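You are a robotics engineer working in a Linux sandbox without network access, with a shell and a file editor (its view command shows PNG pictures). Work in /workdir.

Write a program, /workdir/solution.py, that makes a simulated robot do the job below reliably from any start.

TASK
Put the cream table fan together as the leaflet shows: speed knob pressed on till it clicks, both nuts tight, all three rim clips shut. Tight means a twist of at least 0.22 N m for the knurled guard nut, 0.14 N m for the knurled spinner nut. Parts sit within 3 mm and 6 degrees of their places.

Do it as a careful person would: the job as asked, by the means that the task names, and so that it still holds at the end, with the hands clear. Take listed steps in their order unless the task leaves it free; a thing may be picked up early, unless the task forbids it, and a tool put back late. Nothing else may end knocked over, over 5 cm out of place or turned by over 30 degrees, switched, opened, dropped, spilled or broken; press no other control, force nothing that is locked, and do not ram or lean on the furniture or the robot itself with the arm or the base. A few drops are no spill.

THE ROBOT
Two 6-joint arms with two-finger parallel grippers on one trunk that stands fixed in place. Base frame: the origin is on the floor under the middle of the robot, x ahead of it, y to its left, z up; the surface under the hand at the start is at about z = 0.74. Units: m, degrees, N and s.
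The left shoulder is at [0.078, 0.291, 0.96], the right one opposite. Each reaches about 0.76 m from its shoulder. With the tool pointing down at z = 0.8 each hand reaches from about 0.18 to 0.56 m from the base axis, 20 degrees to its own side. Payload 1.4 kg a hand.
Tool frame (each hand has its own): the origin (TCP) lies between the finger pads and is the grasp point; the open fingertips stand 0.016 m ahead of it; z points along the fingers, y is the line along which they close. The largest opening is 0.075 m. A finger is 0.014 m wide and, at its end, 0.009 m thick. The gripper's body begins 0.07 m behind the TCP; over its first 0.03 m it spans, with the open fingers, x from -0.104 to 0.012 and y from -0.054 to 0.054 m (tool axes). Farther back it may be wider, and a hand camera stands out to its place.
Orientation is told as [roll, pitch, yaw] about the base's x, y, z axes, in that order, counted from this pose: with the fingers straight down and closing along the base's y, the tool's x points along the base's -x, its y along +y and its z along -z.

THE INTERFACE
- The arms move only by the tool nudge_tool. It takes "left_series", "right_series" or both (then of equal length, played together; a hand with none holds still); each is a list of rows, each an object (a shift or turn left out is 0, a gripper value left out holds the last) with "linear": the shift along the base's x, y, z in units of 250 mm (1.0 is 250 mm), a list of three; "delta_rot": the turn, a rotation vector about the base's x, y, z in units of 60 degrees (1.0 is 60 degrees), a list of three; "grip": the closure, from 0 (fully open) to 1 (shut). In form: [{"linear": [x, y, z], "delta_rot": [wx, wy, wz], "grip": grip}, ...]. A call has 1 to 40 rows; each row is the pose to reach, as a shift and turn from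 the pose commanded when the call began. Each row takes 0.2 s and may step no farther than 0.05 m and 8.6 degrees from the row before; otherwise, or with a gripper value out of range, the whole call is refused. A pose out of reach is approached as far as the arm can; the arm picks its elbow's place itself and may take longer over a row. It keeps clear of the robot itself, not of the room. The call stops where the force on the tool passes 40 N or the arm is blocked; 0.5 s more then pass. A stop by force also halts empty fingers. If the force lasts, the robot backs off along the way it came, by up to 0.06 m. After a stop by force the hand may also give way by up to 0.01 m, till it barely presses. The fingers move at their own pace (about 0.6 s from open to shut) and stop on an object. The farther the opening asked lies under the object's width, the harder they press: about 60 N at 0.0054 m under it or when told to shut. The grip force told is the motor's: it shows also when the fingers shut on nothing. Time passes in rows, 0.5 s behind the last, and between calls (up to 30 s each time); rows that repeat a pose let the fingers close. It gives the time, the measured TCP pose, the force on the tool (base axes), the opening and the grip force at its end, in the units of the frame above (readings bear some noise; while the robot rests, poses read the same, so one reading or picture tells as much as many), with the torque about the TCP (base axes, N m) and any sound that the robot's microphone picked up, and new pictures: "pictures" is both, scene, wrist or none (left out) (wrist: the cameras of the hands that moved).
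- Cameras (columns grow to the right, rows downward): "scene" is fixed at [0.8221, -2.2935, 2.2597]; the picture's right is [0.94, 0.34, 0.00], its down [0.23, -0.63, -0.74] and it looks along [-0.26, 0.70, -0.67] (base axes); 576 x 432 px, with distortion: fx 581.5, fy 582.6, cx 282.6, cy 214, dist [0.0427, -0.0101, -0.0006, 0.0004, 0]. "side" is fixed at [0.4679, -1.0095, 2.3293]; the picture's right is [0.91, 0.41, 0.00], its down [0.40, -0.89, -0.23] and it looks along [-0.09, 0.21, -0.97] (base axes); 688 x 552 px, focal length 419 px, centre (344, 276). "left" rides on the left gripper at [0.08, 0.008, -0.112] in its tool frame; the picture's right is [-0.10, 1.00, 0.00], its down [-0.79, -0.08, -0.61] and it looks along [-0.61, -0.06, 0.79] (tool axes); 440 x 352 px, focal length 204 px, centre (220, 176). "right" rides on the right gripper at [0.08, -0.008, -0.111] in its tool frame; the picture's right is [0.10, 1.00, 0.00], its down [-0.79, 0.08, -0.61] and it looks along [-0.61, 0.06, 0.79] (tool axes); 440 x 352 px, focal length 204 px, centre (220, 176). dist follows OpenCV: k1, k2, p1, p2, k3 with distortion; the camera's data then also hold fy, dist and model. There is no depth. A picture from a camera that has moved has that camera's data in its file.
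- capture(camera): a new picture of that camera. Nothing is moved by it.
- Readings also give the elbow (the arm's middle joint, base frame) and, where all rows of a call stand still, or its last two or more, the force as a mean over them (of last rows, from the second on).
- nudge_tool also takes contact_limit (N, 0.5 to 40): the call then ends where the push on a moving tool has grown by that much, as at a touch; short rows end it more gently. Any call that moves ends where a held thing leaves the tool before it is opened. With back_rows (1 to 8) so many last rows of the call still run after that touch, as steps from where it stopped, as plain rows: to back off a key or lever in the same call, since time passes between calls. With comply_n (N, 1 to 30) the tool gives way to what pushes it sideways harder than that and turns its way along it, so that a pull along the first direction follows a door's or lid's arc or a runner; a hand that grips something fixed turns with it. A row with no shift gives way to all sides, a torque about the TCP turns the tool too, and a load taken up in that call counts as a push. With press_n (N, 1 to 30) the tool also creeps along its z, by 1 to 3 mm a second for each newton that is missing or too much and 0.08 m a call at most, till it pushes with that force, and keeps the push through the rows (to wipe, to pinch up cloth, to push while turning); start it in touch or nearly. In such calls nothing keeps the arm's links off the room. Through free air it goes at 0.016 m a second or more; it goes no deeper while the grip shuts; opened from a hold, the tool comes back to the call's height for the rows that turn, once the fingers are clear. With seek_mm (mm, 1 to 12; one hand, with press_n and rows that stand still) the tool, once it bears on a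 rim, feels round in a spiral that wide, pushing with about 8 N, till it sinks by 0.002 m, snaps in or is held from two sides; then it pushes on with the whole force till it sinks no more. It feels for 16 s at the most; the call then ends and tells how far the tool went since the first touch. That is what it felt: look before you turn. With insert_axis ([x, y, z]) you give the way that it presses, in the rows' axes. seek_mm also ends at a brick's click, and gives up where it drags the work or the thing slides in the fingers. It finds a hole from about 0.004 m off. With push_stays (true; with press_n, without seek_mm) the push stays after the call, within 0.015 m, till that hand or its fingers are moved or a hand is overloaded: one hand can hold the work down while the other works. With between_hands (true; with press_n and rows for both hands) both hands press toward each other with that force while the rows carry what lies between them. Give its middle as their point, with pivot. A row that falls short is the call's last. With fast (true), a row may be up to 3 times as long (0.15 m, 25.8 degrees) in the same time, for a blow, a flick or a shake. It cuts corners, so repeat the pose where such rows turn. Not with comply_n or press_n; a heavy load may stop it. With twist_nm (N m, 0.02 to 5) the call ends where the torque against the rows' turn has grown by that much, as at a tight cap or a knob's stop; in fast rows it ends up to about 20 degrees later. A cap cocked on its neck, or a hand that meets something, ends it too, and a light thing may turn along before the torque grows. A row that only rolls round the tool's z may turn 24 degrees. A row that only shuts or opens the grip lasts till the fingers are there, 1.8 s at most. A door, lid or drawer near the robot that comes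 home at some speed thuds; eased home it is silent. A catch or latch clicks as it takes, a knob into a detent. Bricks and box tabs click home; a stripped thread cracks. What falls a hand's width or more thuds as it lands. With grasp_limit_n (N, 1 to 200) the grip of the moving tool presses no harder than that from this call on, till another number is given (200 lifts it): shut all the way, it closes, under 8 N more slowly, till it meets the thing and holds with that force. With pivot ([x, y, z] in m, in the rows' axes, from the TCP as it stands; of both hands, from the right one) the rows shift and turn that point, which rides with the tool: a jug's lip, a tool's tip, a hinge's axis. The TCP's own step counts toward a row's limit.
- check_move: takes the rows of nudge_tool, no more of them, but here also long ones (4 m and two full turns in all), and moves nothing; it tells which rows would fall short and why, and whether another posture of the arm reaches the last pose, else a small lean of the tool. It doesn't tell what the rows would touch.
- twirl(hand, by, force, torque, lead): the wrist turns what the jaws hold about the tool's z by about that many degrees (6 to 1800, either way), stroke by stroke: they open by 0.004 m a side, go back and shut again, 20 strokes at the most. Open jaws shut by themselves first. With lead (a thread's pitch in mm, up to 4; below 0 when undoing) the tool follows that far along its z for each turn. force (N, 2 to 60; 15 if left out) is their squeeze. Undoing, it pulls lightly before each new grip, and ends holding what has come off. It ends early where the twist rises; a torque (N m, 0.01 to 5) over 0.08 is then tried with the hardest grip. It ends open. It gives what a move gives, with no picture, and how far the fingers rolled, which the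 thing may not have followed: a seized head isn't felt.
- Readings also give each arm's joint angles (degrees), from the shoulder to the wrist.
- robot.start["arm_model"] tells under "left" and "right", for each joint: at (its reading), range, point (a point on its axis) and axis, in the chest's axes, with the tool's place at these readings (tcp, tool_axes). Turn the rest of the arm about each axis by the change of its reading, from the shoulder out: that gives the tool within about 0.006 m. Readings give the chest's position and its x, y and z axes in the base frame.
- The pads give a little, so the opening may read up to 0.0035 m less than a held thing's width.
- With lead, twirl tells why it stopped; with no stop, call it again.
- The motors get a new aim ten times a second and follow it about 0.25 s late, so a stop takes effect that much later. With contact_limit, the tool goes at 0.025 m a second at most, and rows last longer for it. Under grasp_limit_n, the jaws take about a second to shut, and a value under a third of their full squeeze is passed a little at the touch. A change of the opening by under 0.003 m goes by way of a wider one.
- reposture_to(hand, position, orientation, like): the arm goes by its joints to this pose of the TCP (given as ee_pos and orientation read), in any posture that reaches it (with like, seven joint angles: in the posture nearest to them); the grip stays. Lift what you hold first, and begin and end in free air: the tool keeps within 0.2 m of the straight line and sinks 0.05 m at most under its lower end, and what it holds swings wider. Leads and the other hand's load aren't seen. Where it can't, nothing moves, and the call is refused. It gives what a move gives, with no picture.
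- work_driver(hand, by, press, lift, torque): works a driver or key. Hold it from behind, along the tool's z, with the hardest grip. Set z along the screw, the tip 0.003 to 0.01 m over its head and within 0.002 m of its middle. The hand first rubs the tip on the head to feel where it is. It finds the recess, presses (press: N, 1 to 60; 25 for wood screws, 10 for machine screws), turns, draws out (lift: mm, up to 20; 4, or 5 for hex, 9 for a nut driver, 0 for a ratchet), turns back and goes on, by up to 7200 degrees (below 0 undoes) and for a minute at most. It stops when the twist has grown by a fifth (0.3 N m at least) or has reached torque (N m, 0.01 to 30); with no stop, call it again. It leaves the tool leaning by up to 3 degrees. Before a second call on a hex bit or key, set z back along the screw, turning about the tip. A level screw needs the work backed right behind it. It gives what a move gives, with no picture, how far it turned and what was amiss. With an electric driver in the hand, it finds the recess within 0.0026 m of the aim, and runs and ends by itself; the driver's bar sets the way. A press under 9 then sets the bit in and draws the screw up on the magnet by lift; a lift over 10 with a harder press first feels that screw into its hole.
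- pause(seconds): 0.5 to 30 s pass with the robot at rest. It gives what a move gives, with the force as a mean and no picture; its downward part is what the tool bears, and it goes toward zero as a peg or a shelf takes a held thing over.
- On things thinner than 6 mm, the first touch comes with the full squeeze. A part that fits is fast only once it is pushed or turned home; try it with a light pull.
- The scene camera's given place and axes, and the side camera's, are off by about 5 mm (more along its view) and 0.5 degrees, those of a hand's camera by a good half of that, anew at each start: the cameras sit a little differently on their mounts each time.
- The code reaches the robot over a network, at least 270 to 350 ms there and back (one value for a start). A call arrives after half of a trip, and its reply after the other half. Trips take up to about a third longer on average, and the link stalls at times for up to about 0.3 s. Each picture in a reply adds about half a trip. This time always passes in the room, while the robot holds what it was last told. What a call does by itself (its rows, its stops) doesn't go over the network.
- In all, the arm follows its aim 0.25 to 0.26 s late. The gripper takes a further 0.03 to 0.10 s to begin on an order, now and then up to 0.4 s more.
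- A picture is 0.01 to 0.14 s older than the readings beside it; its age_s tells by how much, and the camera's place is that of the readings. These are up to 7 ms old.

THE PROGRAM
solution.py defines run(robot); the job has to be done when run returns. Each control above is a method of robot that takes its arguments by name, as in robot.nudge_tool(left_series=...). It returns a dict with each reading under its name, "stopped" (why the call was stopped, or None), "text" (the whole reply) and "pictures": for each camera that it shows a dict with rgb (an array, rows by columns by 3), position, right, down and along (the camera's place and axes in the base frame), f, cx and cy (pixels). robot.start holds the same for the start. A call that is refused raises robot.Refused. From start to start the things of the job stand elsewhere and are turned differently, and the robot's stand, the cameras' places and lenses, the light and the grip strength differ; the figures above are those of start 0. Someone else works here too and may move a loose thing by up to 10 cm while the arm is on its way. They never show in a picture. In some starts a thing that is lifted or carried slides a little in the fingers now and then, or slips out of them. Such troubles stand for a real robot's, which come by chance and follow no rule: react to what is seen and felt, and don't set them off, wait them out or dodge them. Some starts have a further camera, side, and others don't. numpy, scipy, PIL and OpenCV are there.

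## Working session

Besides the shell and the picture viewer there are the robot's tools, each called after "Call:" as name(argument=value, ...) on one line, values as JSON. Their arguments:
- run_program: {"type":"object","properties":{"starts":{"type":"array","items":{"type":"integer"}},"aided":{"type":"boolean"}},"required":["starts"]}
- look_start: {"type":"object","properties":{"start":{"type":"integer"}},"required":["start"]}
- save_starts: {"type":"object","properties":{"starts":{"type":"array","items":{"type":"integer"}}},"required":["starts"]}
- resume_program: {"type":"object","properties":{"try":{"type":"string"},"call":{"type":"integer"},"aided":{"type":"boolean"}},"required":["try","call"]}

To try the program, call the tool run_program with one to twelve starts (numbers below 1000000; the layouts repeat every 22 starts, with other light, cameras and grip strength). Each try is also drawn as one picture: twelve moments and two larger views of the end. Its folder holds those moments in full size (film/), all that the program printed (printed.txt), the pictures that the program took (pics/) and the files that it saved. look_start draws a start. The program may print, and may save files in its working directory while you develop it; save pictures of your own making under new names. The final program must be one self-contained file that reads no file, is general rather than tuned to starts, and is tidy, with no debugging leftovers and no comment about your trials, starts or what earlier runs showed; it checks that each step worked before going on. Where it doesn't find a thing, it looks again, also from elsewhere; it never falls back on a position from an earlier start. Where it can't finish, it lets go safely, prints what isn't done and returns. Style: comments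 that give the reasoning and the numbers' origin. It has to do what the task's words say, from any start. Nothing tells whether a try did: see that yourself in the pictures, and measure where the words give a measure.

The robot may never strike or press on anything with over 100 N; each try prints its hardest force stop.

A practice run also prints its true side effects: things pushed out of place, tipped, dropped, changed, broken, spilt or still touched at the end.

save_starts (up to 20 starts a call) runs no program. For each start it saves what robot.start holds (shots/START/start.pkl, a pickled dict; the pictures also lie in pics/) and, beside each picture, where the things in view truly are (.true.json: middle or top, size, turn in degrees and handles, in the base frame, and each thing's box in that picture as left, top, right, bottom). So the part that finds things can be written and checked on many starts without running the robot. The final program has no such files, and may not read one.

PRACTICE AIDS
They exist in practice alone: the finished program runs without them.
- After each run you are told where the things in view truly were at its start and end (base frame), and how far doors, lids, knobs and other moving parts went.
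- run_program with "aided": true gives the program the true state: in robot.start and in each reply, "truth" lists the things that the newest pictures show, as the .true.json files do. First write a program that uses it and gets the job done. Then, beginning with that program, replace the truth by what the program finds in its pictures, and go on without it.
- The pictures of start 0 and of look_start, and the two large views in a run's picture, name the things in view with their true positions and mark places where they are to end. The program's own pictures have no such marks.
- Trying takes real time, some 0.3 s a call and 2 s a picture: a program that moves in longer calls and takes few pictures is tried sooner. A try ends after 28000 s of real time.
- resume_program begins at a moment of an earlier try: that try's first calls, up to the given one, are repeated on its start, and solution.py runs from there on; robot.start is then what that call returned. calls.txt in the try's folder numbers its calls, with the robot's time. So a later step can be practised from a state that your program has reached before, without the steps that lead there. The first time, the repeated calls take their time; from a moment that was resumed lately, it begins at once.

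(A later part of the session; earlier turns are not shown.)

```bash
cd /workdir; cat src/f_plan.py src/g_find.py
```

```text
# ---------------------------------------------------------------- finding free ways

CHEST = box([0.0, 0.0, 0.86], [0.16, 0.45, 0.05])   # the plate that the shoulders stand on
GAP = 0.015                                         # least room on free ways: the soft arm cuts corners by a centimetre
FOREARM_BERTH = 0.03                                # the robot itself stops a hand 4 cm from the other forearm
NEIGHBOURS = unit(np.delete(np.transpose(grid(*[(-1.0, 0.0, 1.0)] * 3)), 13, 0))


class Cell(Body):
    """The robot among the things on the bench."""

    def __init__(self, robot):
        self.fan, self.knob, self.rear, self.nut = make_fan(), make_knob(), make_rear_guard(), make_guard_nut()
        self.propeller, self.spinner, self.front = make_propeller(), make_spinner(), make_front_guard()
        # The large ones first: where they stand, the small ones need not be sought.
        self.things = [self.fan, self.front, self.propeller, self.rear, self.nut, self.knob, self.spinner]
        super().__init__(robot)
        self.area = np.zeros((0, 2))    # outline of a part of the bench that is sure to be free for the parts
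        self.clutter = lambda points: np.ones(points.shape[:-1])    # distance to whatever else stands about
        self.random = np.random.default_rng(0)

    def take(self, reply):
        super().take(reply)
        for thing in self.things:
            if thing.holder:
                thing.pose = compose(thing.holder.pose(), thing.in_hand)
        return reply

    def held(self, arm):
        return next((thing for thing in self.things if thing.holder is arm), None)

    def load(self, arm):
        """Points of what a hand holds, in its tool's frame."""
        thing = self.held(arm)
        return np.zeros((0, 3)) if thing is None else thing.in_hand[0] + thing.outline @ thing.in_hand[1].T

    def other_arm(self, arm):
        """Distance function of the other arm, with a centimetre to spare for the roughness of its balls."""
        other = self.other(arm)
        centres, radii = arm_balls(other, other.joints(), other.width)
        few = np.r_[:FINGER_COUNT:7, FINGER_COUNT:len(radii)]
        centres, radii = centres[few], np.maximum(radii[few], 0.008) + 0.01
        radii[-FOREARM:] += FOREARM_BERTH
        return lambda points: (cdist(points.reshape(-1, 3), centres) - radii).min(1).reshape(points.shape[:-1])

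    def between_arms(self, arm, centres, radii):
        """How far an arm's balls keep from the other arm."""
        return clearance([self.other_arm(arm)], centres, radii + FOREARM_BERTH * (np.arange(len(radii))[::-1] < FOREARM))

    def known_obstacles(self, arm, but=()):
        """Distance functions of the bench, the trunk and the things."""
        # A thing whose place is not known may stand anywhere on the bench.
        top = TABLE + max([0.0] + [thing.height for thing in self.things if thing.pose is None])
        things = [t.distance for t in self.things if t.pose is not None and t.holder is not arm and t not in but]
        return [lambda points: points[..., 2] - top, CHEST] + things

    def room(self, arm, q, margin):
        """Least distance between all else and the arm with its load, at true joint angles q; -1 out of reach."""
        fine = arm.margin(q) > margin
        gap = np.full(fine.shape, -1.0)
        if fine.any():
            centres, radii = arm_balls(arm, q[fine], arm.width)
            p, R = arm.forward(q[fine])[:2]
            load = self.load(arm)
            centres, radii = np.concatenate([p[:, None] + load @ inverse(R), centres], 1), np.r_[np.zeros(len(load)), radii]
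            gap[fine] = np.minimum(clearance(self.known_obstacles(arm) + [self.clutter], centres, radii),
                                   self.between_arms(arm, centres, radii))
            if len(load):       # what is carried tilts by 35 degrees at most, and stays over the bench
                spot, axes = compose((p, R), self.held(arm).in_hand)
                gap[fine] -= (axes[:, 2, 2] < 0.82) | ~inside(self.area, spot[:, :2], 0.0)
        return gap

    def escape(self, arm, q, room, gap):
        """The shortest straight move of the tool that gains room up to a gap, and loses none on the way."""
        here = room(q[None])[0]
        if here >= gap:
            return q[None]
        p, R = arm.forward(q)[:2]
        ways, lengths = np.r_[[-R[:, 2], unit(UP - R[:, 2])], NEIGHBOURS], np.arange(0.008, 0.081, 0.008)
        paths = arm.solve(p + ways[:, None] * lengths[:, None], R)
        rooms = room(paths)
        marks = np.minimum(rooms, gap) - 0.05 * lengths + 0.001 * ways[:, 2:]
        marks[np.minimum.accumulate(rooms, 1) < here - 0.0005] = -1
        way, end = np.unravel_index(marks.argmax(), marks.shape)
        return np.r_[q[None], paths[way, :end + 1]] if marks[way, end] > here else q[None]

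    def waypoints(self, arm, start, goal, count):
        """Random joint angles round the straight way: half of them anywhere, half with the tool above that way."""
        q = start + self.random.uniform(0, 1, (count, 1)) * (goal - start)
        noise = self.random.uniform(0.2, 1, (count, 1)) * self.random.normal(size=(count, 6))
        p, R = arm.forward(q)[:2]
        above = arm.solve(p + 0.09 * noise[:, :3] + self.random.uniform(0, 0.2, (count, 1)) * UP, turn(0.3 * noise[:, 3:]) @ R)
        return np.where(np.isfinite(above) & (np.arange(count) % 2 == 0)[:, None], above, q + 0.6 * noise)

    def connect(self, arm, start, goal, room, gap, rounds):
        """A path that keeps a gap, found by growing trees from both ends till they see each other; or None."""
        def leg(a, b):
            return np.linspace(a, b, 3 + int(np.abs(b - a).max() / 0.025))

        def free(a, b):
            return all((room(leg(a, b)[part]) > gap).all() for part in (slice(2, None, 5), slice(None)))

        def pruned(chain):
            """The chain without the waypoints that are not needed, and with the others drawn in."""
            kept = [0]
            while kept[-1] < len(chain) - 1:
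                kept.append(next((k for k in range(len(chain) - 1, kept[-1] + 1, -1) if free(chain[kept[-1]], chain[k])), kept[-1] + 1))
            chain = [chain[k] for k in kept]
            for share in (0.5, 0.3, 0.15):
                for k in range(1, len(chain) - 1):
                    nearer = chain[k] + share * ((chain[k - 1] + chain[k + 1]) / 2 - chain[k])
                    if free(chain[k - 1], nearer) and free(nearer, chain[k + 1]):
                        chain[k] = nearer
            return chain

        def apart(chains, q):
            weights = [1, 1, 1, 0.5, 0.4, 0.3]      # the joints near the shoulder move the hand most
            return cdist(np.array([chain[-1] for chain in chains]) * weights, q * weights)

        if free(start, goal):
            return leg(start, goal)
        trees = [[start]], [[goal]]                 # each branch is the chain of joint angles from its root
        for k in range(rounds):
            tree, facing = trees[k % 2], trees[1 - k % 2]
            targets = self.waypoints(arm, start, goal, 20)
            roots = [tree[i] for i in apart(tree, targets).argmin(0)]
            ends = np.array([root[-1] for root in roots])
            steps = (targets - ends) / np.abs(targets - ends).max(1, keepdims=True)
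            shoots = ends[:, None] + steps[:, None] * np.arange(0.025, 0.4, 0.025)[:, None]
            lengths = np.cumprod(room(shoots) > gap + 0.001, 1).sum(1)
            fresh = [root + [shoot[n - 2]] for root, shoot, n in zip(roots, shoots, lengths) if n > 1]
            tree += fresh
            if not fresh:
                continue
            distances = apart(facing, np.array([chain[-1] for chain in fresh]))
            for j in np.argsort(distances.min(0))[:5]:
                partner = facing[distances[:, j].argmin()]
                if free(fresh[j][-1], partner[-1]):
                    chain = pruned(fresh[j] + partner[::-1])[::1 - 2 * (k % 2)]
                    return np.concatenate([leg(a, b) for a, b in zip(chain, chain[1:])])
        return None

    def route(self, arm, goal):
        """Joint angles out into the free, through it (with a wide berth where there is room) and in to a goal; or None."""
        start = arm.joints()
        room = lambda q: self.room(arm, q, min(3.0, arm.margin(start) - 0.5))
        if room(goal[None])[0] < 0:
            return None
        for gap, rounds in ((0.035, 10), (GAP, 120)):
            first, last = self.escape(arm, start, room, gap), self.escape(arm, goal, room, gap)[::-1]
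            least = min(gap, *room(np.array([first[-1], last[0]])))
            if least > gap - GAP:
                middle = self.connect(arm, first[-1], last[0], room, least - 0.002, rounds)
                if middle is not None:
                    return [first, middle, last]
        return None

    def go(self, arm, pose):
        """Go to a pose on a free path, if there is one; returns whether there was."""
        pieces = self.route(arm, arm.solve(*pose))
        for piece, step in zip(pieces or [], (0.02, 0.035, 0.02)):
            stopped = len(piece) > 1 and self.follow(arm, piece[1:], step=step)["stopped"]
            # An arm that still sways at the end of a move counts as blocked, but it has arrived.
            if stopped and ("blocked" not in stopped or norm(arm.pose()[0] - arm.forward(piece[-1])[0]) > 0.02):
                raise Trouble(f"the {arm.name} hand was {stopped}")
        return pieces is not None

    def travel(self, arm, pose):
        if not self.go(arm, pose):
            raise Trouble(f"the {arm.name} hand finds no free way to {np.round(pose[0], 3)}")

    def send(self, arm, pose, width):
        """Send an empty hand to work at a pose, with its fingers so far open and the other hand out of the way."""
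        self.park(self.other(arm))
        if abs(arm.width - width) > 0.002:
            self.grip(arm, width, 30)
        self.travel(arm, pose)

    def park(self, arm):
        """Take a hand out of the way: high, beside its shoulder."""
        rest = np.array([0.28, 0.38 * arm.side, 1.04]), tool(15 * arm.side, 22)
        if norm(arm.pose()[0] - rest[0]) > 0.03:
            self.travel(arm, rest)

    def facing(self, arm, point):
        return float(bearing(point - arm.shoulder))

    def camera(self, arm, p, R):
        """Where the camera is when the tool is at p, R."""
        eye, axes = arm.mount
        return p + apply(R, eye + arm.errors[6:9]), R @ axes

    def watch(self, arm, target, liking, distances=(0.16, 0.2, 0.25, 0.31), through=()):
        """Bring a hand to where its camera has a point in plain sight; returns whether there was such a place.

        liking: gives marks to the directions in which the camera would look.
        through: things that do not count as blocking the sight."""
        azimuth, lean, distance, roll = grid(self.facing(arm, target) + np.arange(-75, 76, 12.5),
                                             np.arange(-10, 71, 8.0), distances, [-25.0, 0.0, 25.0])
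        R = tool(azimuth, lean, roll)
        eye, axes = self.camera(arm, np.zeros(3), R)
        sight = axes @ unit([0, -0.38, 1])      # the part of the picture that the gripper leaves free
        p = target - distance[:, None] * sight - eye
        q = arm.solve(p, R)
        good = self.room(arm, q, 8.0) > GAP + 0.005
        # The other arm goes on working, and needs room for that.
        balls = arm_balls(arm, q[good], arm.width)
        good[good] = np.minimum(self.between_arms(arm, *balls), clearance([self.clutter], *balls)) > 0.04
        ray = target - sight[good, None] * (distance[good, None] * np.linspace(0.2, 0.85, 12))[..., None]
        good[good] = clearance(self.known_obstacles(arm, through)[2:] + [self.other_arm(arm), self.clutter], ray, 0.0) > 0.003
        marks = liking(sight) - 4 * distance - 0.002 * np.abs(roll) - 0.05 * norm(np.nan_to_num(q) - arm.joints())
        return any(self.go(arm, (p[k], R[k])) for k in [k for k in np.argsort(-marks) if good[k]][:3])


# ---------------------------------------------------------------- keeping track of the things

# The right hand's poses for a look round (the left one's are mirrored): bearing and distance from the
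# shoulder, height, and the tool's azimuth from that bearing, its lean and its roll. They clear the
# finished fan, and swing every joint widely, which is what tells the joints' errors apart.
SURVEY = [(25, 0.24, 1.01, 0, 3, 0), (40, 0.27, 1.02, 0, 6, 70), (12, 0.27, 1.02, 0, 6, -70), (8, 0.35, 1.02, 0, 15, 0),
          (8, 0.42, 1.03, 10, 28, 55), (28, 0.46, 1.03, -10, 30, -50), (35, 0.39, 1.03, 0, 20, 0),
          (38, 0.36, 1.03, 40, 25, 0), (25, 0.37, 1.03, -45, 25, 0), (25, 0.27, 1.03, 0, 35, 0),
          (22, 0.48, 1.04, 0, 40, 0), (18, 0.33, 1.03, 30, 22, -80), (25, 0.31, 1.03, -30, 22, 80),
          (12, 0.35, 1.03, -50, 18, 0), (0, 0.33, 1.03, -28, 16, 0), (5, 0.27, 1.02, -35, 18, 0), (-10, 0.27, 1.02, 0, 14, 0)]
# Support of a fit. In plain sight a shape gets 0.7 and more on its thing; the likest of all other things on the bench
# gets up to 0.45, and a place that the thing has left under 0.3.
PLAIN, SURE, THERE = 0.7, 0.57, 0.4
NEAR, FAR = (4, 3, 2, 1.5), (10, 8, 6, 4, 3, 2, 1.5)    # reaches of a fit


def steep(sight):
    return -2 * sight[:, 2]


class Finder(Cell):
    """Finds the things, and finds them again."""

    def __init__(self, robot):
        super().__init__(robot)
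        rear = self.rear.shape
        self.head = Shape(marks=[m + FACE * UP for m in rear.marks] + [lathe((0.0036, 0.172), (0.0036, SHAFT_TOP))],
                          rings=[(ring + FACE * UP, kind) for ring, kind in rear.rings])

    def covers(self, *but):
        return [solid for t in self.things if t.pose is not None and t not in but for solid in t.covers()]

    def survey(self, swerve=0.0):
        """Pictures of the bench from both hands; the swerve (degrees) varies their places."""
        views = []
        for arm in self.arms:
            self.park(self.other(arm))
            for way, distance, height, azimuth, lean, roll in SURVEY:
                way = -arm.side * (way + swerve)
                p = np.r_[(arm.shoulder + distance * heading(way))[:2], height]
                if self.go(arm, (p, tool(way - arm.side * azimuth, lean, -arm.side * roll))):
                    views.append(self.look(arm))
        self.park(self.right)
        return views

    def take_stock(self):
        """Calibrate the arms and find the fan and its parts, looking round again while any is missing."""
        views = []
        for swerve in (0.0, -10.0, 10.0):
            latest = self.survey(swerve)
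            views = views[-len(latest):] + latest
            try:
                points = calibrate(self.arms, views, 1)
            except Trouble:
                continue
            # The floor's many spots tell what is level, and the things' feet how high the bench is.
            floor = fit_plane(points[points[:, 2] < 0.2], np.geomspace(0.1, 0.01, 8))
            shift, R = level(self.arms, views, floor, None)
            points = points @ R.T + shift
            for thing in self.things:
                thing.pose = None
            if all([self.locate(thing, latest, 0.008, 0.7) for thing in self.things]):
                break
        missing = [thing.name for thing in self.things if thing.pose is None]
        if missing:
            raise Trouble("not found: " + ", ".join(missing))
        shift, R = level(self.arms, views, fit_plane(np.array([t.p for t in self.things]), [0.003, 0.002], 0.02), TABLE)
        points = points @ R.T + shift
        for thing in self.things:
            thing.pose = np.r_[(R @ thing.p + shift)[:2], TABLE], spin(thing.yaw)
            self.refit(thing, latest, [0.002, 0.002, 0, 0, 0, 2], NEAR[2:])
        self.add_to_area([circle(t.radius, 0, t.p[:2]) for t in self.things] + [self.fan.at(circle(0.03, 0, STEM[:2]))])
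        self.map_clutter(latest, points)

    def map_clutter(self, views, spots):
        """Find what else stands about, from the views and from the spots that the calibration has found."""
        def foreign(points):    # the parts have the bench between them to themselves
            apart = np.min([thing.distance(points) for thing in self.things], 0) > 0.015
            return points[apart & ~inside(self.area, points[:, :2], 0.0)]

        guards = [guard.at(guard.outline) for guard in (self.rear, self.front)]
        top = relief(foreign(find_surfaces(views, self.covers() + guards)))
        top *= without_specks(top > 0, 300)     # a straight edge matches at any height, which leaves small islands
        spots = foreign(spots[(spots[:, 2] > TABLE + 0.012) & (spots[:, 2] < 1.2) & (spots[:, 0] > 0.17)])
        if len(spots) > 3:
            top = np.maximum(top, relief(spots[cKDTree(spots).query(spots, 3)[0][:, 2] < 0.03]))
        self.clutter = relief_distance(top)

    def add_to_area(self, outlines):
        corners = np.concatenate([self.area] + [outline[:, :2] for outline in outlines])
        self.area = corners[hull_of(corners)]

    def place(self, thing, pose):
        """Note where a thing is, and so where all is that rides with it."""
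        thing.pose, thing.strayed = pose, False
        if thing.holder:
            thing.in_hand = relative(thing.holder.pose(), pose)
        if thing.on_fan:
            thing.on_fan = relative(self.fan.pose, pose)
        for part in self.things:
            if thing is self.fan and part.on_fan:
                part.pose = compose(pose, part.on_fan)

    def match(self, thing, views, guess, doubt, reaches, axes=np.eye(3), pivot=None):
        """Fit a thing's shape, without noting the result."""
        doubt = np.array(doubt, float) * [1, 1, 1, 1, 1, bool(thing.period)]
        return fit(thing.shape, views, guess, doubt, reaches, self.covers(thing), axes, pivot)

    def track_clips(self, views, doubt):
        """Correct the front guard's turn, which only its clips show, by up to so many degrees."""
        turned = tabs_turn(views, self.front.pose, np.arange(-doubt, doubt + 0.1), self.blue_covers())
        self.place(self.front, (self.front.p, self.front.pose[1] @ spin(turned or 0.0)))

    def blue_covers(self):
        """What is blue behind the front guard's clips, and must not be taken for them."""
        parts = [part for part in (self.propeller, self.knob) if part.pose is not None and not part.on_fan]
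        return [part.at(lathe((part.radius, 0), (part.radius, part.height))) for part in parts]

    def refit(self, thing, views, doubt, reaches=NEAR):
        """Correct a thing's pose from pictures; returns whether they show it there."""
        found = self.match(thing, views, thing.pose, doubt, reaches)
        if found.support > THERE:
            self.place(thing, found.pose)
        return found.support > THERE

    def locate(self, thing, views, rise=0.001, tilt=0.0, near=None):
        """Seek a thing on the bench by its colour, and test the likeliest places by its outline.

        rise, tilt: doubt about the bench's height and slope; near: a point from which it cannot be far."""
        others = [t for t in self.things if t is not thing and t.pose is not None and not (t.strayed or t.on_fan)]

        def allowed(feet):
            free = np.min([np.ones(len(feet))] + [t.distance(feet + 0.008 * UP) for t in others], 0) > 0.6 * thing.radius
            return free if near is None else free & (norm((feet - near)[:, :2]) < 0.2)

        yaws = np.arange(0, thing.period, 10.0) if thing.period and not thing.turn_in else [0.0]
        best = Fit(None, SURE)
        for _, guess in thing.sign.search(views, yaws, allowed, self.covers(thing))[:25]:
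            doubt = [0.006, 0.006, rise, tilt, tilt, 5 * (len(yaws) > 1)]
            found = fit(thing.shape, views, guess, doubt, (7, 5, 4, 3, 2, 1.5), self.covers(thing))
            best = max(best, found, key=lambda f: f.support)
            if best.support > PLAIN:
                break
        turned = None if best.pose is None else 0.0
        if best.pose is not None and thing.turn_in:
            turned = thing.turn_in(views, best.pose, np.arange(-8.0, thing.period + 8), self.covers(thing))
        if turned is not None:
            self.place(thing, (best.pose[0], best.pose[1] @ spin(turned)))
        return turned is not None

    def find_again(self, thing):
        """Look for a thing round its last place, and failing that all over the bench."""
        last, views = thing.p, []
        for arm in self.arms:
            self.park(self.other(arm))
            for side in (1, -1):
                across = side * heading(self.facing(arm, last) + 90)
                if self.watch(arm, last, lambda sight: steep(sight) + sight @ across, (0.25, 0.31), [thing]):
                    views.append(self.look(arm))
        self.park(self.right)
        if not (views and self.locate(thing, views, near=last)) and not self.locate(thing, views + self.survey()):
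            raise Trouble(f"the {thing.name} is not to be seen")
        self.add_to_area([circle(0.012, 0, thing.p[:2])])

    def confirm(self, thing, views, doubt=0.004):
        """Make sure from close by that a loose thing is still where it was, and correct its pose."""
        if not self.refit(thing, views, [doubt, doubt, 0.001, 0, 0, 3], FAR[1:]):
            thing.strayed = True
            raise Trouble(f"the {thing.name} is not where it was")
        if thing is self.front:
            self.track_clips(views, 10)

    def track_fan(self, views):
        """Correct the fan's pose: pushes shift it by millimetres. The rear guard, once on, shows best where it is.

        The two arms disagree by a millimetre or two. The first view has the say, and the others are matched up
        to it, so that they tell truly where a part is beside the fan."""
        guess = np.r_[self.fan.p[:2], TABLE], self.fan.pose[1]
        shape = self.head if self.rear.on_fan else self.fan.shape
        covers = self.covers(self.fan, self.rear)
        found = fit(shape, views, guess, [0.002, 0.002, 0.001, 0, 0, 1], NEAR, covers)
        if found.support < PLAIN:
            wide = fit(shape, views, guess, [0.006, 0.006, 0.001, 0, 0, 3], FAR, covers)
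            found = wide if wide.support > found.support + 0.05 else found
        if len(views) > 1:
            found = fit(shape, views[:1], found.pose, [0.001, 0.001, 0.0005, 0, 0, 0.4], NEAR[1:], covers)
            for view in views[1:]:
                view.match_up(fit(shape, [view], found.pose, [0.0015] * 3 + [0.3] * 3, NEAR[1:], covers).pose, found.pose)
            found.support = fit(shape, views, found.pose, np.zeros(6), NEAR[-1:], covers).support
        # The wires of a guard in front hide much, and are not modelled: less support has to do.
        if found.support < THERE - 0.08:
            self.fan.strayed = True
            raise Trouble("the fan is not where it was")
        self.place(self.fan, found.pose)

    def track_load(self, arm, views):
        """Correct the pose of what a hand holds. It can slide between the pads, and turn about their axis."""
        part = self.held(arm)
        pads, axes = arm.pose()
        doubt = np.array([0.002, 0.0007, 0.002, 1, 2, 1] if part is not self.rear else [0.002, 0.001, 0.002, 2, 2, 2])
        if not part.period:     # turning about its own axis would change nothing that is seen
            axes = np.c_[np.cross(axes[:, 1], part.pose[1][:, 2]), axes[:, 1], part.pose[1][:, 2]]
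        # Each fit begins where the part was gripped. A camera tells distance badly, and errors would add up.
        guess = compose(arm.pose(), part.as_gripped)
        found = self.match(part, views, guess, doubt, NEAR, axes, pads)
        slid = found
        for slide in 3.5 * doubt * np.r_[np.zeros((1, 6)), np.eye(6), -np.eye(6)]:
            if slid.support < PLAIN:
                swing = turn(axes @ np.radians(slide[3:]))
                start = pads + axes @ slide[:3] + swing @ (guess[0] - pads), swing @ guess[1]
                slid = max(slid, self.match(part, views, start, 3 * doubt, FAR, axes, pads), key=lambda f: f.support)
        if slid.support > found.support + 0.07:
            found, part.as_gripped = slid, relative(arm.pose(), slid.pose)
        if found.support < THERE + 0.05:
            raise Trouble(f"the {part.name} has shifted in the fingers")
        self.place(part, found.pose)
```

```bash
cd /workdir; cat src/h_carry.py
```

```text
# ---------------------------------------------------------------- grasping and carrying

TURNS = np.arange(0, 360, 10.0)     # ways round a part from which a hand may come
LEANS = np.arange(0, 56, 5.0)
TIPS = np.tile(FINGER_POINTS[:, 2], 2) > -0.02


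def fingertip(lean):
    """The point of the fingertips' end that a leaning hand brings onto a part's axis: near the lower corner."""
    ahead = 0.004 * np.clip(np.asarray(lean, float) / 20, -1, 1)
    return np.stack([ahead, 0 * ahead, 0 * ahead + 0.016], -1)


def pinch(azimuth, lean, low):
    """Tool poses that hold an upright cylinder, with the fingertips' lowest corner `low` over its foot.

    The fingers close along a level line, so the lean does not matter to the part."""
    azimuth, lean = np.broadcast_arrays(np.asarray(azimuth, float), np.asarray(lean, float))
    R, tip = tool(azimuth, lean), fingertip(lean)
    height = low + (0.007 - np.abs(tip[..., 0])) * np.abs(np.sin(np.radians(lean)))
    return height[..., None] * UP - apply(R, tip), R


def rim_grasps():
    """Tool poses on the rear guard's rim. Its wall slopes by 33 degrees, and so must the pads."""
    side, lean, way = np.meshgrid([90.0, -90.0], np.arange(-10, 31, 5.0), TURNS, indexing="ij")
    slope = about([0, 1, 0], 33.0)
    R = slope @ tool(side, lean)
    p = [0.0868, 0, 0.033] - 0.012 * slope[:, 2] - apply(R, fingertip(lean))
    return apply(spin(way), p).reshape(-1, len(TURNS), 3), (spin(way) @ R).reshape(-1, len(TURNS), 3, 3), np.abs(lean).reshape(-1, len(TURNS))


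class Hold:
    """The ways to hold a part: rows of like grasps, each from all ways round, in the part's frame."""

    def __init__(self, width, low=None, allowed=None):
        self.width = width
        self.opening = min(OPEN, width + 0.024)
        if low is None:
            self.p, self.R, lean = rim_grasps()
        else:
            way, lean = np.meshgrid(TURNS, LEANS)
            self.p, self.R = pinch(way, lean, low)
        self.cost = 0.003 * lean        # the more upright the hand, the better
        self.shunned = {hand: np.zeros(lean.shape) for hand in HANDS}   # what the grasps lose by failures
        self.allowed = np.ones(len(TURNS), bool) if allowed is None else allowed

    def fills(self, opening):
        """Whether the fingers' opening is that of the part; the pads give by up to 3.5 mm."""
        return -0.0042 < opening - self.width < 0.004

    def shun(self, plan):
        """Make a grasp that has failed, and those like it, less likely to be chosen again."""
        rows, ways = np.indices(self.cost.shape)
        apart = np.hypot((rows - plan.row) / 2, wrap(ways - plan.way, len(TURNS)) / 3)
        self.shunned[plan.arm.name] += 0.25 * np.exp(-apart ** 2 / 2)

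    def pose(self, row, way):
        return self.p[row, way], self.R[row, way]


class Plan:
    """A carry: the arm, its grasp, the degrees by which the part's goal is turned, and a mark for its ease."""

    GOOD = 1.25     # with 10 degrees left to every joint's limit and 9 mm of room, at both ends

    def __init__(self, mark=0.0, arm=None, row=0, way=0, turned=0.0):
        self.mark, self.arm, self.row, self.way, self.turned = mark, arm, row, way, turned


class Drag:
    """A slide of the propeller: marks for its end and for the whole, the arm and its tool's axes, the
    spot that is pushed on, the hub's way, and the parts that have to make room first."""

    def __init__(self, mark, gain, arm, spot, hubs, in_the_way):
        self.mark, self.gain, self.arm, self.R = mark, gain, arm, None
        self.spot, self.hubs, self.in_the_way = spot, hubs, in_the_way


def best_of(plans):
    return max([Plan()] + list(plans), key=lambda plan: plan.mark)


def ablest(ends):
    """The arm that has the most ease at a goal."""
    return max(ends, key=lambda arm: ends[arm].clip(0).sum())


def lowest_tip(R):
    """From the TCP to the lowest point of the shut fingertips, for any stack of tool axes."""
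    tips = FINGER_POINTS[FINGER_POINTS[:, 2] > 0.01]
    tips = np.r_[tips, tips * [1, -1, 1]] @ inverse(R)
    weight = np.exp(-(tips[..., 2:] - tips[..., 2:].min(-2, keepdims=True)) / 0.001)
    return (tips * weight).sum(-2) / weight.sum(-2)


HOVER = 0.04                                    # over a grasp: clear of all but the tallest part
# Spots on the blades' upper faces: the middle, and for an arm at full stretch one 11 mm from the tip.
BLADE_SPOTS = [spin(blade) @ spot for spot in ([0.056, 0, 0.011], [0.065, 0, 0.012]) for blade in (0, 120, 240)]


class Carrier(Finder):
    """Finds grasps, picks parts up and sets them down."""

    def __init__(self, robot):
        super().__init__(robot)
        # A finger beside the propeller's hub stands in a gap between blades; the other one then
        # stands over the low half of a blade, which leaves the hub's upper 12 mm to hold.
        by_blades = np.isin((TURNS + 90) % 60, (40, 50))
        self.holds = {self.knob: Hold(0.0266, 0.003), self.nut: Hold(0.0442, 0.003), self.spinner: Hold(0.0302, 0.003),
                      self.propeller: Hold(0.0396, 0.014, by_blades), self.front: Hold(0.0494, 0.045),
                      self.rear: Hold(0.006)}
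        self.taken_from = None      # the pose from which the part in hand was picked up
        self.last_pick = None       # the hold and the plan of the last pick

    def play(self, arm, p, R, width=None, **options):
        reply = super().play(arm, p, R, width, **options)
        part = self.held(arm)
        if part and ("left the tool" in (reply["stopped"] or "") or not self.holds[part].fills(arm.width)):
            part.holder, part.strayed = None, True
            part.pose = np.r_[part.p[:2], TABLE], spin(part.yaw)
            raise Trouble(f"the {part.name} has slipped out of the fingers")
        if "meet the other arm" in reply["text"]:
            raise Trouble("the arms are in each other's way")
        return reply

    def hand_for(self, part, pose):
        """The tool pose that has a held part at a pose."""
        R = pose[1] @ part.in_hand[1].T
        return pose[0] - apply(R, part.in_hand[0]), R

    # ------------------------------------------------------------ choosing

    def ease(self, arm, poses, lift, width, but):
        """How easily a hand comes down on poses from a height: 1 is ample, under 0 it does not work."""
        q, above = arm.solve(*poses), arm.solve(*raised(poses, lift))
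        ease = (np.minimum(arm.margin(q), arm.margin(above)) - 5) / 20
        fine = ease > 0
        if fine.any():
            centres, radii = arm_balls(arm, np.array([q[fine], above[fine]]), width)
            centres[0, :, :FINGER_COUNT][:, TIPS, 2] += 0.012   # the fingertips are meant to come near the ground
            room = clearance(self.known_obstacles(arm, but), centres, radii).min(0)
            # The clutter's map is a few mm too fat, but lacks thin wires: a near pass will do, a wide one is better.
            berth = clearance([self.clutter], centres, radii).min(0)
            ease[fine] = np.min([ease[fine], (room - 0.006) / 0.012, (berth - 0.002) / 0.04], 0)
        return np.minimum(ease, 1)

    def ease_at(self, arm, part, pose, lift=HOVER):
        """The ease of each of a part's grasps, were the part at a pose."""
        hold = self.holds[part]
        return self.ease(arm, compose(pose, (hold.p, hold.R)), lift, hold.opening, [part])

    def pairing(self, arm, part, at_start, at_end, period):
        """The best grasp for both ends of a carry. The goal may be turned by any multiple of the period."""
        hold = self.holds[part]
        shifts = np.arange(0, len(TURNS), int((period or 10) / 10))
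        at_end = np.array([np.roll(at_end, -shift, 1) for shift in shifts])
        least = np.minimum(at_start, at_end)
        marks = 1 + least + 0.1 * (at_start + at_end) - hold.cost - hold.shunned[arm.name]
        marks = np.where((least > 0) & hold.allowed, np.maximum(marks, 0.01), 0)
        shift, row, way = np.unravel_index(marks.argmax(), marks.shape)
        return Plan(marks.max(), arm, row, way, TURNS[shifts[shift]])

    def plan(self, part, pose, ends, period):
        """The best carry from a pose; ends has each arm's ease at the goal."""
        return best_of(self.pairing(arm, part, self.ease_at(arm, part, pose), at_end, period)
                       for arm, at_end in ends.items() if at_end.max() > 0)

    def space(self, part, spots, but=()):
        """How much room a part would have round it at places on the bench."""
        # A small part needs room for the fingers that will fetch it.
        others = [lambda points, t=t: t.distance(points) - 0.015 * (t.radius < 0.03)
                  for t in self.things if t is not part and t not in but]
        others += [self.clutter]
        room = np.min([distance(spots + height * UP) for distance in others for height in (0.01, 0.03)], 0) - part.radius
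        return np.where(inside(self.area, spots[:, :2], 0.01 - 0.6 * part.radius), room, -1.0)

    # ------------------------------------------------------------ doing

    def pick(self, part, plan):
        arm, hold = plan.arm, self.holds[part]
        grasp = lambda height: raised(compose(part.pose, hold.pose(plan.row, plan.way)), height)
        self.last_pick = hold, plan
        self.send(arm, grasp(HOVER), hold.opening)
        self.confirm(part, [self.look(arm)])
        self.line(arm, *grasp(0.008), step=0.008)
        self.confirm(part, [self.look(arm)], 0.002)
        if self.settle(arm, *grasp(0), within=0.0012) > 0.004:
            part.strayed = True
            raise Trouble(f"the fingers do not get round the {part.name}")
        self.grip(arm, 0, on=hold.width)
        if not hold.fills(arm.width):
            part.strayed = True
            raise Trouble(f"the fingers did not get hold of the {part.name}")
        # A part that is on the shaft has to come straight off it.
        on_shaft = norm((part.p - self.fan.p)[:2]) < 0.03
        above = grasp(max(TABLE + SHAFT_TOP + 0.01 - part.p[2], 0.015) if on_shaft else HOVER)
        if part.p[2] < TABLE + 0.005:
            self.taken_from = part.pose
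        part.holder, part.on_fan, part.in_hand = arm, None, relative(arm.pose(), part.pose)
        if part is not self.rear:
            part.in_hand[0][1] = 0      # the fingers have centred it
        part.as_gripped = part.in_hand
        self.line(arm, *above, step=0.005 if on_shaft else 0.015)
        self.track_load(arm, [self.look(arm)])

    def let_go(self, arm, width):
        """Open the fingers with the arm gone slack, so that it does not spring."""
        part = self.held(arm)
        self.lean_on(arm)
        if part:
            part.holder = None
        self.grip(arm, width)

    def draw_back(self, arm):
        """Draw the open fingers back along themselves, and a little up."""
        p, R = arm.pose()
        for back in (0.03 * R[:, 2] - 0.012 * UP, 0.03 * R[:, 2], -0.02 * UP):
            if arm.margin(arm.solve(p - back, R)) > 2:
                return self.line(arm, p - back, step=0.015)

    def set_down(self, arm, goal):
        part = self.held(arm)
        self.travel(arm, self.hand_for(part, raised(goal, HOVER)))
        self.line(arm, *self.hand_for(part, raised(goal, 0.005)), step=0.012)
        self.line(arm, *self.hand_for(part, raised(goal, -0.001)), lead=self.lag(arm), step=0.003)
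        self.let_go(arm, self.holds[part].opening)
        self.place(part, (np.r_[part.p[:2], TABLE], spin(part.yaw)))
        self.draw_back(arm)

    def plan_relay(self, part, worth, reach, but=()):
        """A carry to a spot of the bench to which `worth` gives a better mark, and that goal; or None.

        reach: the arm that will most likely take the part on from there; but: things that do not count."""
        spots = np.transpose(grid(np.arange(0.2, 0.8, 0.02), np.arange(-0.4, 0.4, 0.02), [TABLE]))
        space = self.space(part, spots, but)
        spots, space = spots[space > 0.012], space[space > 0.012]
        # A hand has the most freedom about half a metre from its shoulder.
        order = np.abs(norm((spots - reach.shoulder)[:, :2]) - 0.5) - np.minimum(space, 0.06) + 0.1 * norm(spots - part.p)
        starts = {arm: self.ease_at(arm, part, part.pose) for arm in self.arms}
        best, goal, tried = Plan(worth(part.pose) + 0.2), None, 0
        for spot in spots[np.argsort(order)]:
            first = best_of(self.pairing(arm, part, at_start, self.ease_at(arm, part, (spot, part.pose[1])), None)
                            for arm, at_start in starts.items() if at_start.max() > 0)
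            if first.mark:
                pose, tried = (spot, part.pose[1] @ spin(first.turned)), tried + 1
                second = worth(pose)
                first.mark = min(first.mark + 0.3, second) + 0.01 * second
                if first.mark > best.mark:
                    best, goal = first, pose
            if best.mark > Plan.GOOD + 0.3 or tried > (25 if goal else 80):
                break
        return goal and (best, goal)

    def relay(self, part, worth, reach):
        """Put a part on a spot of the bench to which `worth` gives a better mark; returns whether there was one."""
        found = self.plan_relay(part, worth, reach)
        if found:
            self.pick(part, found[0])
            self.set_down(found[0].arm, found[1])
        return bool(found)

    def supposing(self, thing, pose, question):
        """Answer a question as if a thing were at another pose."""
        real, thing.pose = thing.pose, pose
        answer = question()
        thing.pose = real
        return answer

    # ------------------------------------------------------------ with the shut fingertips

    def touches(self, arm, part, point, R=None):
        """Tool axes with which the fingertips might bear on a point of a part, and their ease; the upright are liked."""
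        if R is None:
            azimuths = self.facing(arm, point) + np.arange(-70, 71, 10.0)
            R = tool(*grid(azimuths, np.arange(10, 71, 4.0), np.arange(-105, 106, 15.0)))
        return R, self.ease(arm, (point - lowest_tip(R), R), 0.025, 0, [part]) * (0.8 - 0.2 * R[:, 2, 2])

    def touch(self, arm, R, part, spot, depth, check):
        """Set the shut fingertips on a spot of a part, and go on by a depth. check: tests a picture on the way."""
        tip = lowest_tip(R)
        self.send(arm, (part.at(spot) - tip + 0.025 * UP, R), 0.0)
        check([self.look(arm)])
        self.line(arm, part.at(spot) - tip + 0.012 * UP, R, step=0.005)
        self.settle(arm, part.at(spot) - tip + 0.005 * UP, R, within=0.0015)
        self.line(arm, part.at(spot) - tip - depth * UP, R, lead=self.lag(arm, push=1.0), step=0.003)

    def plan_drag(self, worth):
        """How to slide the propeller, by a fingertip on a blade, to where `worth` gives it a better mark; or None."""
        part = self.propeller
        worth_at = lru_cache(None)(lambda x, y: worth(np.array([0.02 * x, 0.02 * y, TABLE])))
        nuts = [nut for nut in (self.nut, self.spinner) if not nut.on_fan]
        least = min(0.008, self.space(part, part.p[None], nuts)[0] - 0.002)
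        holds = []
        for spot in BLADE_SPOTS:
            for arm in self.arms:
                R, ease = self.touches(arm, part, part.at(spot))
                some = self.random.permutation(np.flatnonzero(ease > 0.4 * max(ease.max(), 0)))[:200]
                holds += [(spot, arm, R[some], ease[some])] * bool(len(some))
        drags = []
        for way, distance in zip(*grid(np.arange(0, 360, 15.0), np.arange(0.03, 0.22, 0.02))):
            hubs = part.p + np.linspace(0, distance, 9)[:, None] * heading(way)
            if holds and self.space(part, hubs, nuts).min() > least:
                mark = worth_at(*np.round(hubs[-1, :2] / 0.02).astype(int))
                in_the_way = [nut for nut in nuts if self.in_swath(nut, nut.p, hubs)]
                for spot, arm, R, ease in holds:
                    # The blade rises by 15 degrees anticlockwise, and the push tips it outward by 11.
                    # Down a slope of 17 degrees the fingertip slides off, and the sooner the nearer the tip.
                    askew = np.radians(way - part.yaw - bearing(spot))
                    downhill = 11 * np.cos(askew) - 15 * np.sin(askew)
                    cost = distance + 0.3 * len(in_the_way) + 0.04 * max(downhill - 5, 0) + 0.3 * (norm(spot) > 0.06)
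                    drags.append((Drag(mark, mark - cost, arm, spot, hubs, in_the_way), R, ease))
        here = worth_at(*np.round(part.p[:2] / 0.02).astype(int))
        best, best_total = None, -np.inf
        for drag, R, ease in sorted(drags, key=lambda entry: -entry[0].gain):
            if drag.mark > here + 0.05 and drag.gain + 0.6 * ease.max() > best_total + 0.02:
                for tip in drag.hubs[[8, 4]] + part.pose[1] @ drag.spot:
                    ease = np.minimum(ease, self.touches(drag.arm, part, tip, R)[1])
                    R, ease = R[ease > 0], ease[ease > 0]
                if len(ease) and drag.gain + 0.6 * ease.max() > best_total:
                    best, best_total, drag.R = drag, drag.gain + 0.6 * ease.max(), R[ease.argmax()]
        return best

    def in_swath(self, part, spot, hubs):
        return norm((hubs - spot)[:, :2]).min() < self.propeller.radius + part.radius + 0.012

    def drag(self, drag):
        """Slide the propeller over the bench, and find where it has got to.

        Its friction on the bench acts right under the fingertip, so it does not turn."""
        part, arm = self.propeller, drag.arm
        # The propeller tips till the blade rests on the bench, which takes the fingertip down by 7 mm.
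        self.touch(arm, drag.R, part, drag.spot, 0.007, lambda views: self.confirm(part, views))
        self.lean_on(arm, 4.0)
        start, R = arm.pose()
        way = (drag.hubs[-1] - part.p) * [1, 1, 0]
        self.line(arm, start + way + 0.012 * unit(way), R, push=4.0, step=0.008)   # the soft arm trails by 12 mm
        self.lean_on(arm)
        part.pose, part.strayed = (part.p + (arm.pose()[0] - start) * [1, 1, 0], part.pose[1]), True
        self.line(arm, arm.pose()[0] + 0.032 * UP, R, step=0.008)
        if not self.refit(part, [self.look(arm)], [0.006, 0.006, 0.001, 0, 0, 4], FAR):
            self.find_again(part)
```

```bash
cd /workdir; sed -n 1,290p src/i_build.py
```

```text
# ---------------------------------------------------------------- putting the fan together

# Where each part's foot belongs, in the fan's frame.
KNOB_SEAT, REAR_SEAT, NUT_SEAT = STEM + 0.001 * UP, FACE * UP, 0.1507 * UP
PROPELLER_SEAT, SPINNER_SEAT, FRONT_SEAT = 0.169 * UP, 0.1945 * UP, 0.181 * UP
PROPELLER_CLEAR = SHAFT_TOP - PROPELLER_SEAT[2] + 0.016
FRONT_CLEAR = SPINNER_SEAT[2] + 0.019 - FRONT_SEAT[2] + 0.012     # over the spinner nut
# A clip is pushed by this point inside the shut fingertips, on an arc of this radius about its hinge.
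KNUCKLE, ARC = np.array([0.0, 0.0, 0.010]), 0.0185


class Fitter(Carrier):
    """The leaflet's steps. Each may be run again after a failure, from wherever its part then is."""

    hanging = NO_LEAD   # the lag of the hand that last came down through free air with a part

    def seat_ease(self, part, seat, lift):
        """Each arm's ease at a seat. Leaning by over 40 degrees, a hand neither sees nor holds its part well."""
        cost = self.holds[part].cost
        return {arm: self.ease_at(arm, part, (self.fan.at(seat), self.fan.pose[1]), lift) - 24 * np.maximum(cost - 0.12, 0)
                for arm in self.arms}

    def both_views(self, arm, watched):
        return [self.look(arm)] + ([self.look(self.other(arm))] if watched else [])

    def offset(self, part, seat):
        """How far a part is beside and above its seat."""
        off = relative(self.fan.pose, part.pose)[0] - seat
        return norm(off[:2]), off[2]

    def over(self, part, seat, height):
        """The tool pose that has the held part so high over its seat, which is a pose in the fan's frame."""
        return self.hand_for(part, raised(compose(self.fan.pose, seat), height))

    def bring(self, arm, seat, clear, gap):
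        """Carry the held part over its seat at a clear height, and let it hang `gap` over the seat, true to the
        fan as both hands' cameras see the two. Returns whether the other hand found a place to watch from."""
        part = self.held(arm)
        self.travel(arm, self.over(part, seat, clear))
        target = self.fan.at(seat[0]) + gap * UP
        own = unit((target - self.camera(arm, *arm.pose())[0]) * [1, 1, 0])
        # Seen from the side, and 35 degrees from above, which also shows what is inside the guard.
        watched = self.watch(self.other(arm), target, lambda sight: -np.abs(sight @ own) - np.abs(sight[:, 2] + 0.57),
                             through=[part, self.fan, self.rear])
        self.track_both(arm, watched)
        self.settle(arm, *self.over(part, seat, clear), within=0.0025)
        self.line(arm, *self.over(part, seat, gap), lead=self.lag(arm), step=0.006)
        self.align(arm, seat, gap, watched)
        return watched

    def track_both(self, arm, watched):
        views = self.both_views(arm, watched)
        self.track_fan(views)
        self.track_load(arm, views)

    def align(self, arm, seat, height, watched):
        """Look and correct till the held part hangs plumb over its seat."""
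        part = self.held(arm)
        for _ in range(4):
            self.track_both(arm, watched)
            beside, above = self.offset(part, seat[0])
            askew = np.degrees(norm(rotvec(part.pose[1] @ (self.fan.pose[1] @ seat[1]).T)))
            off = max(beside, askew / 1500, abs(above - height) / 5)
            if off > 0.0006:
                self.settle(arm, *self.over(part, seat, height))
            if off < 0.0015:
                break
        self.hanging = self.lag(arm)

    def pushing(self, push):
        """The lead with which a part that is let down bears on its seat with so many N."""
        return self.hanging[0] - push / STIFFNESS * UP, self.hanging[1]

    def lower(self, arm, seat, entry):
        """Let the held part down on its seat, which it meets at the height `entry`; returns how high it stays.

        From here on the fan guides the part, and correcting would only shove the fan."""
        part = self.held(arm)
        above = lambda: self.offset(part, seat[0])[1]
        if entry > 0.008:
            self.line(arm, *self.over(part, seat, entry - 0.006), lead=self.hanging, step=0.002)
            if above() > entry - 0.002:
                self.feel_in(arm, self.over(part, seat, entry - 0.006), self.hanging)
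            if above() > entry - 0.002:
                return above()
        self.line(arm, *self.over(part, seat, 0), lead=self.pushing(1.5), step=0.003)
        if part is self.rear and above() > 0.002:     # it may stand on the pins
            rocked = [self.over(part, (seat[0], seat[1] @ spin(angle)), 0) for angle in 3 * np.sin(np.linspace(0, 4 * np.pi, 25))]
            self.trace(arm, *map(np.array, zip(*rocked)), lead=self.pushing(2.0), step=0.003)
        return above()

    def feel_in(self, arm, pose, lead):
        """Circle a part that bears on a rim. The joints' friction swallows the first 3 mm of the circles."""
        share = np.linspace(0, 1, 40)
        radius = 0.0055 * np.minimum(np.minimum(4 * share, 0.5 + 0.6 * share), 8 * (1 - share))
        self.trace(arm, pose[0] + radius[:, None] * heading(900 * share), np.array([pose[1]] * 40), lead=lead, step=0.003)

    def lift_off(self, arm, place, height):
        """Raise the held part from its place, with pulls too light to lift the fan; returns whether it came."""
        part = self.held(arm)
        seat = place, spin(part.yaw - self.fan.yaw)
        while self.offset(part, place)[1] < height - 0.003:
            before = self.offset(part, place)[1]
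            self.line(arm, *self.over(part, seat, before + 0.013), lead=self.hanging, step=0.004)
            if self.offset(part, place)[1] < before + 0.003:
                return False
        return True

    def leave(self, arm, width=None):
        """Let go of a part on the fan."""
        part = self.held(arm)
        self.let_go(arm, width or self.holds[part].opening)
        part.on_fan = relative(self.fan.pose, part.pose)

    def seated(self, part, seat, views, proud=0.0):
        """Whether pictures show a part on its seat, or at most `proud` over it.

        On its seat it is centred by its fit, so sideways the pictures need only rule out that it lies beside it."""
        self.track_fan(views)
        if not self.refit(part, views, [0.001, 0.001, 0.002, 2, 2, 3], FAR[2:]):
            return False
        beside, above = self.offset(part, seat)
        return beside < 0.004 and above < proud + 0.0022 and part.tilt < 4

    def put_on(self, part, place, period, clear, entry, proud=0.0):
        """Fetch a part and lower it on its place, which it meets at the height `entry`. It may stay `proud` over it."""
        plan = self.fetch(part, self.seat_ease(part, place, clear), period)
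        arm, seat = plan.arm, (place, spin(plan.turned))
        watched = self.bring(arm, seat, clear, entry + 0.004)
        for _ in range(3):
            if self.lower(arm, seat, entry) < proud + 0.003:
                break
            if not self.lift_off(arm, place, entry + 0.004):
                self.line(arm, *self.over(part, seat, 0), lead=self.pushing(3.0), step=0.003)
                break
            self.settle(arm, *self.over(part, seat, entry + 0.004), within=0.001)
            self.align(arm, seat, entry + 0.004, watched)
        else:
            raise Trouble(f"the {part.name} does not go on")
        self.leave(arm)
        self.draw_back(arm)
        if not self.seated(part, place, self.both_views(arm, watched), proud):
            raise Trouble(f"the {part.name} does not sit on its place")

    # ------------------------------------------------------------ knob

    def fit_knob(self):
        """Hang the knob on its stem, then press it home with the fingertips: held, it would be tilted and jam."""
        knob, top = self.knob, self.knob.height * UP
        if not (knob.on_fan and self.offset(knob, KNOB_SEAT)[1] < 0.006):
            self.sounds = ""
            self.put_on(knob, KNOB_SEAT, None, 0.03, STEM_TOP - KNOB_SEAT[2], 0.003)
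        ways = []
        for arm in self.arms:
            R, ease = self.touches(arm, knob, knob.at(top))
            R, ease = R[ease > 0], ease[ease > 0]
            # The less the wrist has to be strained, the surer is the push's direction.
            strain = norm(arm.strain(arm.solve(knob.at(top) - lowest_tip(R), R)))
            ways += [(mark, arm, axes) for mark, axes in zip(np.minimum(ease, 0.6) - 40 * strain, R)]
        if not ways:
            raise Trouble("no hand reaches the speed knob")
        _, arm, R = max(ways, key=lambda way: way[0])
        clicked = lambda: "snap" in self.sounds or "click" in self.sounds
        if not clicked():
            self.touch(arm, R, knob, top, 0.001, self.track_fan)
            for push in (5, 10, 15, 20, 25, 30):
                if clicked() or self.lean_on(arm, push)["stopped"]:
                    break
            self.lean_on(arm)
            self.line(arm, arm.pose()[0] + 0.025 * UP, R, step=0.008)
            self.seated(knob, KNOB_SEAT, [self.look(arm)])
        if not clicked():
            raise Trouble("the speed knob does not click")

    # ------------------------------------------------------------ rear guard and propeller

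    def fit_rear_guard(self):
        if not self.rear.on_fan:
            self.look_ahead()
        self.put_on(self.rear, REAR_SEAT, 180, SHAFT_TOP - FACE + 0.015, BOSS_TOP - FACE)

    def later(self, question):
        """Answer a question about the time when the rear guard will be on the fan."""
        return self.supposing(self.rear, (self.fan.at(REAR_SEAT), self.fan.pose[1]), question)

    def ends(self, part):
        """Each arm's ease in bringing a nut or the front guard to the fan."""
        if part is self.front:
            return self.later(lambda: self.seat_ease(part, FRONT_SEAT, FRONT_CLEAR))
        return self.later(lambda: self.stroke_ease(part, NUT_SEAT if part is self.nut else SPINNER_SEAT)[1])

    def shift(self, part, taken=lambda spot: False):
        """Move a part whose turn is still to come to where it is better to be had, and off the spots that are taken."""
        ends = self.ends(part)
        worth = lambda pose: -1.0 if taken(pose[0]) else self.later(lambda: self.plan(part, pose, ends, part.period).mark)
        return self.relay(part, worth, ablest(ends))

    def make_room(self, part, worth, reach):
        """Move a later part off a spot where this one can be handed on; returns whether that was possible."""
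        for other in (self.spinner, self.front):
            if other is not part and not other.on_fan:
                found = self.supposing(other, raised(other.pose, -1.0), lambda: self.plan_relay(part, worth, reach))
                if found and self.shift(other, lambda spot: norm(spot - found[1][0]) < part.span + other.span + 0.02):
                    return True
        return False

    def fetch(self, part, ends, period):
        """Pick a part up with a grasp that also works at its goal, first bringing it nearer if need be."""
        worth = lambda pose: self.plan(part, pose, ends, period).mark
        for _ in range(4):
            mark = worth(part.pose)
            if mark >= Plan.GOOD or not (self.relay(part, worth, ablest(ends)) or not mark and self.make_room(part, worth, ablest(ends))):
                break
        plan = self.plan(part, part.pose, ends, period)
        if not plan.mark:
            raise Trouble(f"no hand can carry the {part.name} to the fan")
        self.pick(part, plan)
        return plan

    def propeller_marks(self):
        """A mark for where the propeller lies, and a function that gives such a mark for any spot.

        It is that of the carry to the fan; where a hand can at least pick it up and hand it on, it is up to 0.9."""
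        part = self.propeller
        ends = self.later(lambda: self.seat_ease(part, PROPELLER_SEAT, PROPELLER_CLEAR))

        def worth(spot, turns=(-1, 0, 1)):      # a drag may turn it a little
            starts = {arm: self.later(lambda: self.ease_at(arm, part, (spot, part.pose[1]))) for arm in self.arms}
            mark = min(best_of(self.pairing(arm, part, np.roll(at_start, turned, 1), ends[arm], None)
                               for arm, at_start in starts.items()).mark for turned in turns)
            mark = max(mark, 0.9 * max((ease * self.holds[part].allowed).max() for ease in starts.values()))
            # Of spots that are out of reach, the nearer are better.
            return mark or -4 * max(min(norm((spot - arm.shoulder)[:2]) for arm in self.arms) - 0.6, 0)

        return worth(part.p, [0]), worth

    def draw_propeller_near(self):
        """The propeller mostly lies too far away to be gripped by its hub; a blade is nearer."""
        for _ in range(6):
            mark, worth = self.propeller_marks()
            drag = mark < Plan.GOOD and self.plan_drag(worth)
            if not drag or drag.mark < mark + 0.05:
                return
            if not drag.in_the_way:
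                self.drag(drag)
            elif not self.shift(drag.in_the_way[0], lambda spot: self.in_swath(drag.in_the_way[0], spot, drag.hubs)):
                return

    def look_ahead(self):
        """The mounted rear guard overhangs the bench: first move the parts to which it would bar the way."""
        for nut in (self.nut, self.spinner):
            if self.later(lambda: max(self.ease_at(arm, nut, nut.pose).max() for arm in self.arms)) < 0.3:
                self.shift(nut)
        mark, worth = self.propeller_marks()
        if mark < 0.5:
            drag = self.later(lambda: self.plan_drag(worth))
            if not drag or drag.mark < 0.5:
                self.draw_propeller_near()

    def fit_propeller(self):
        if self.propeller.p[2] < TABLE + 0.005:
            self.draw_propeller_near()
        self.put_on(self.propeller, PROPELLER_SEAT, None, PROPELLER_CLEAR, SHAFT_TOP - PROPELLER_SEAT[2])

    # ------------------------------------------------------------ nuts

    def fit_guard_nut(self):
        self.screw_on(self.nut, NUT_SEAT, BOSS_TOP, 0.22)

    def fit_spinner(self):
        self.screw_on(self.spinner, SPINNER_SEAT, SHAFT_TOP, 0.14)

    def stroke_ease(self, nut, place):
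        """The longest stroke (degrees) that a hand makes with ease, and each arm's ease for grasps that begin it."""
        above, down = self.seat_ease(nut, place, SHAFT_TOP - place[2] + 0.012), self.seat_ease(nut, place, 0.012)
        for stroke in (100, 80, 60, 40):
            ends = {arm: np.min([above[arm]] + [np.roll(down[arm], k, 1) for k in range(stroke // 10 + 1)], 0) for arm in self.arms}
            if max(ease.max() for ease in ends.values()) > 0.4:
                break
        return stroke, ends

    def swing(self, arm, degrees, **options):
        """Turn the hand clockwise about the fan's shaft, which is how both threads tighten."""
        p, R = arm.pose()
        turns = spin(np.linspace(0, -degrees, 30)[1:])
        return self.trace(arm, self.fan.p + turns @ (p - self.fan.p), turns @ R, **options)

    def start_nut(self, arm, seat, top, stroke, clear):
```

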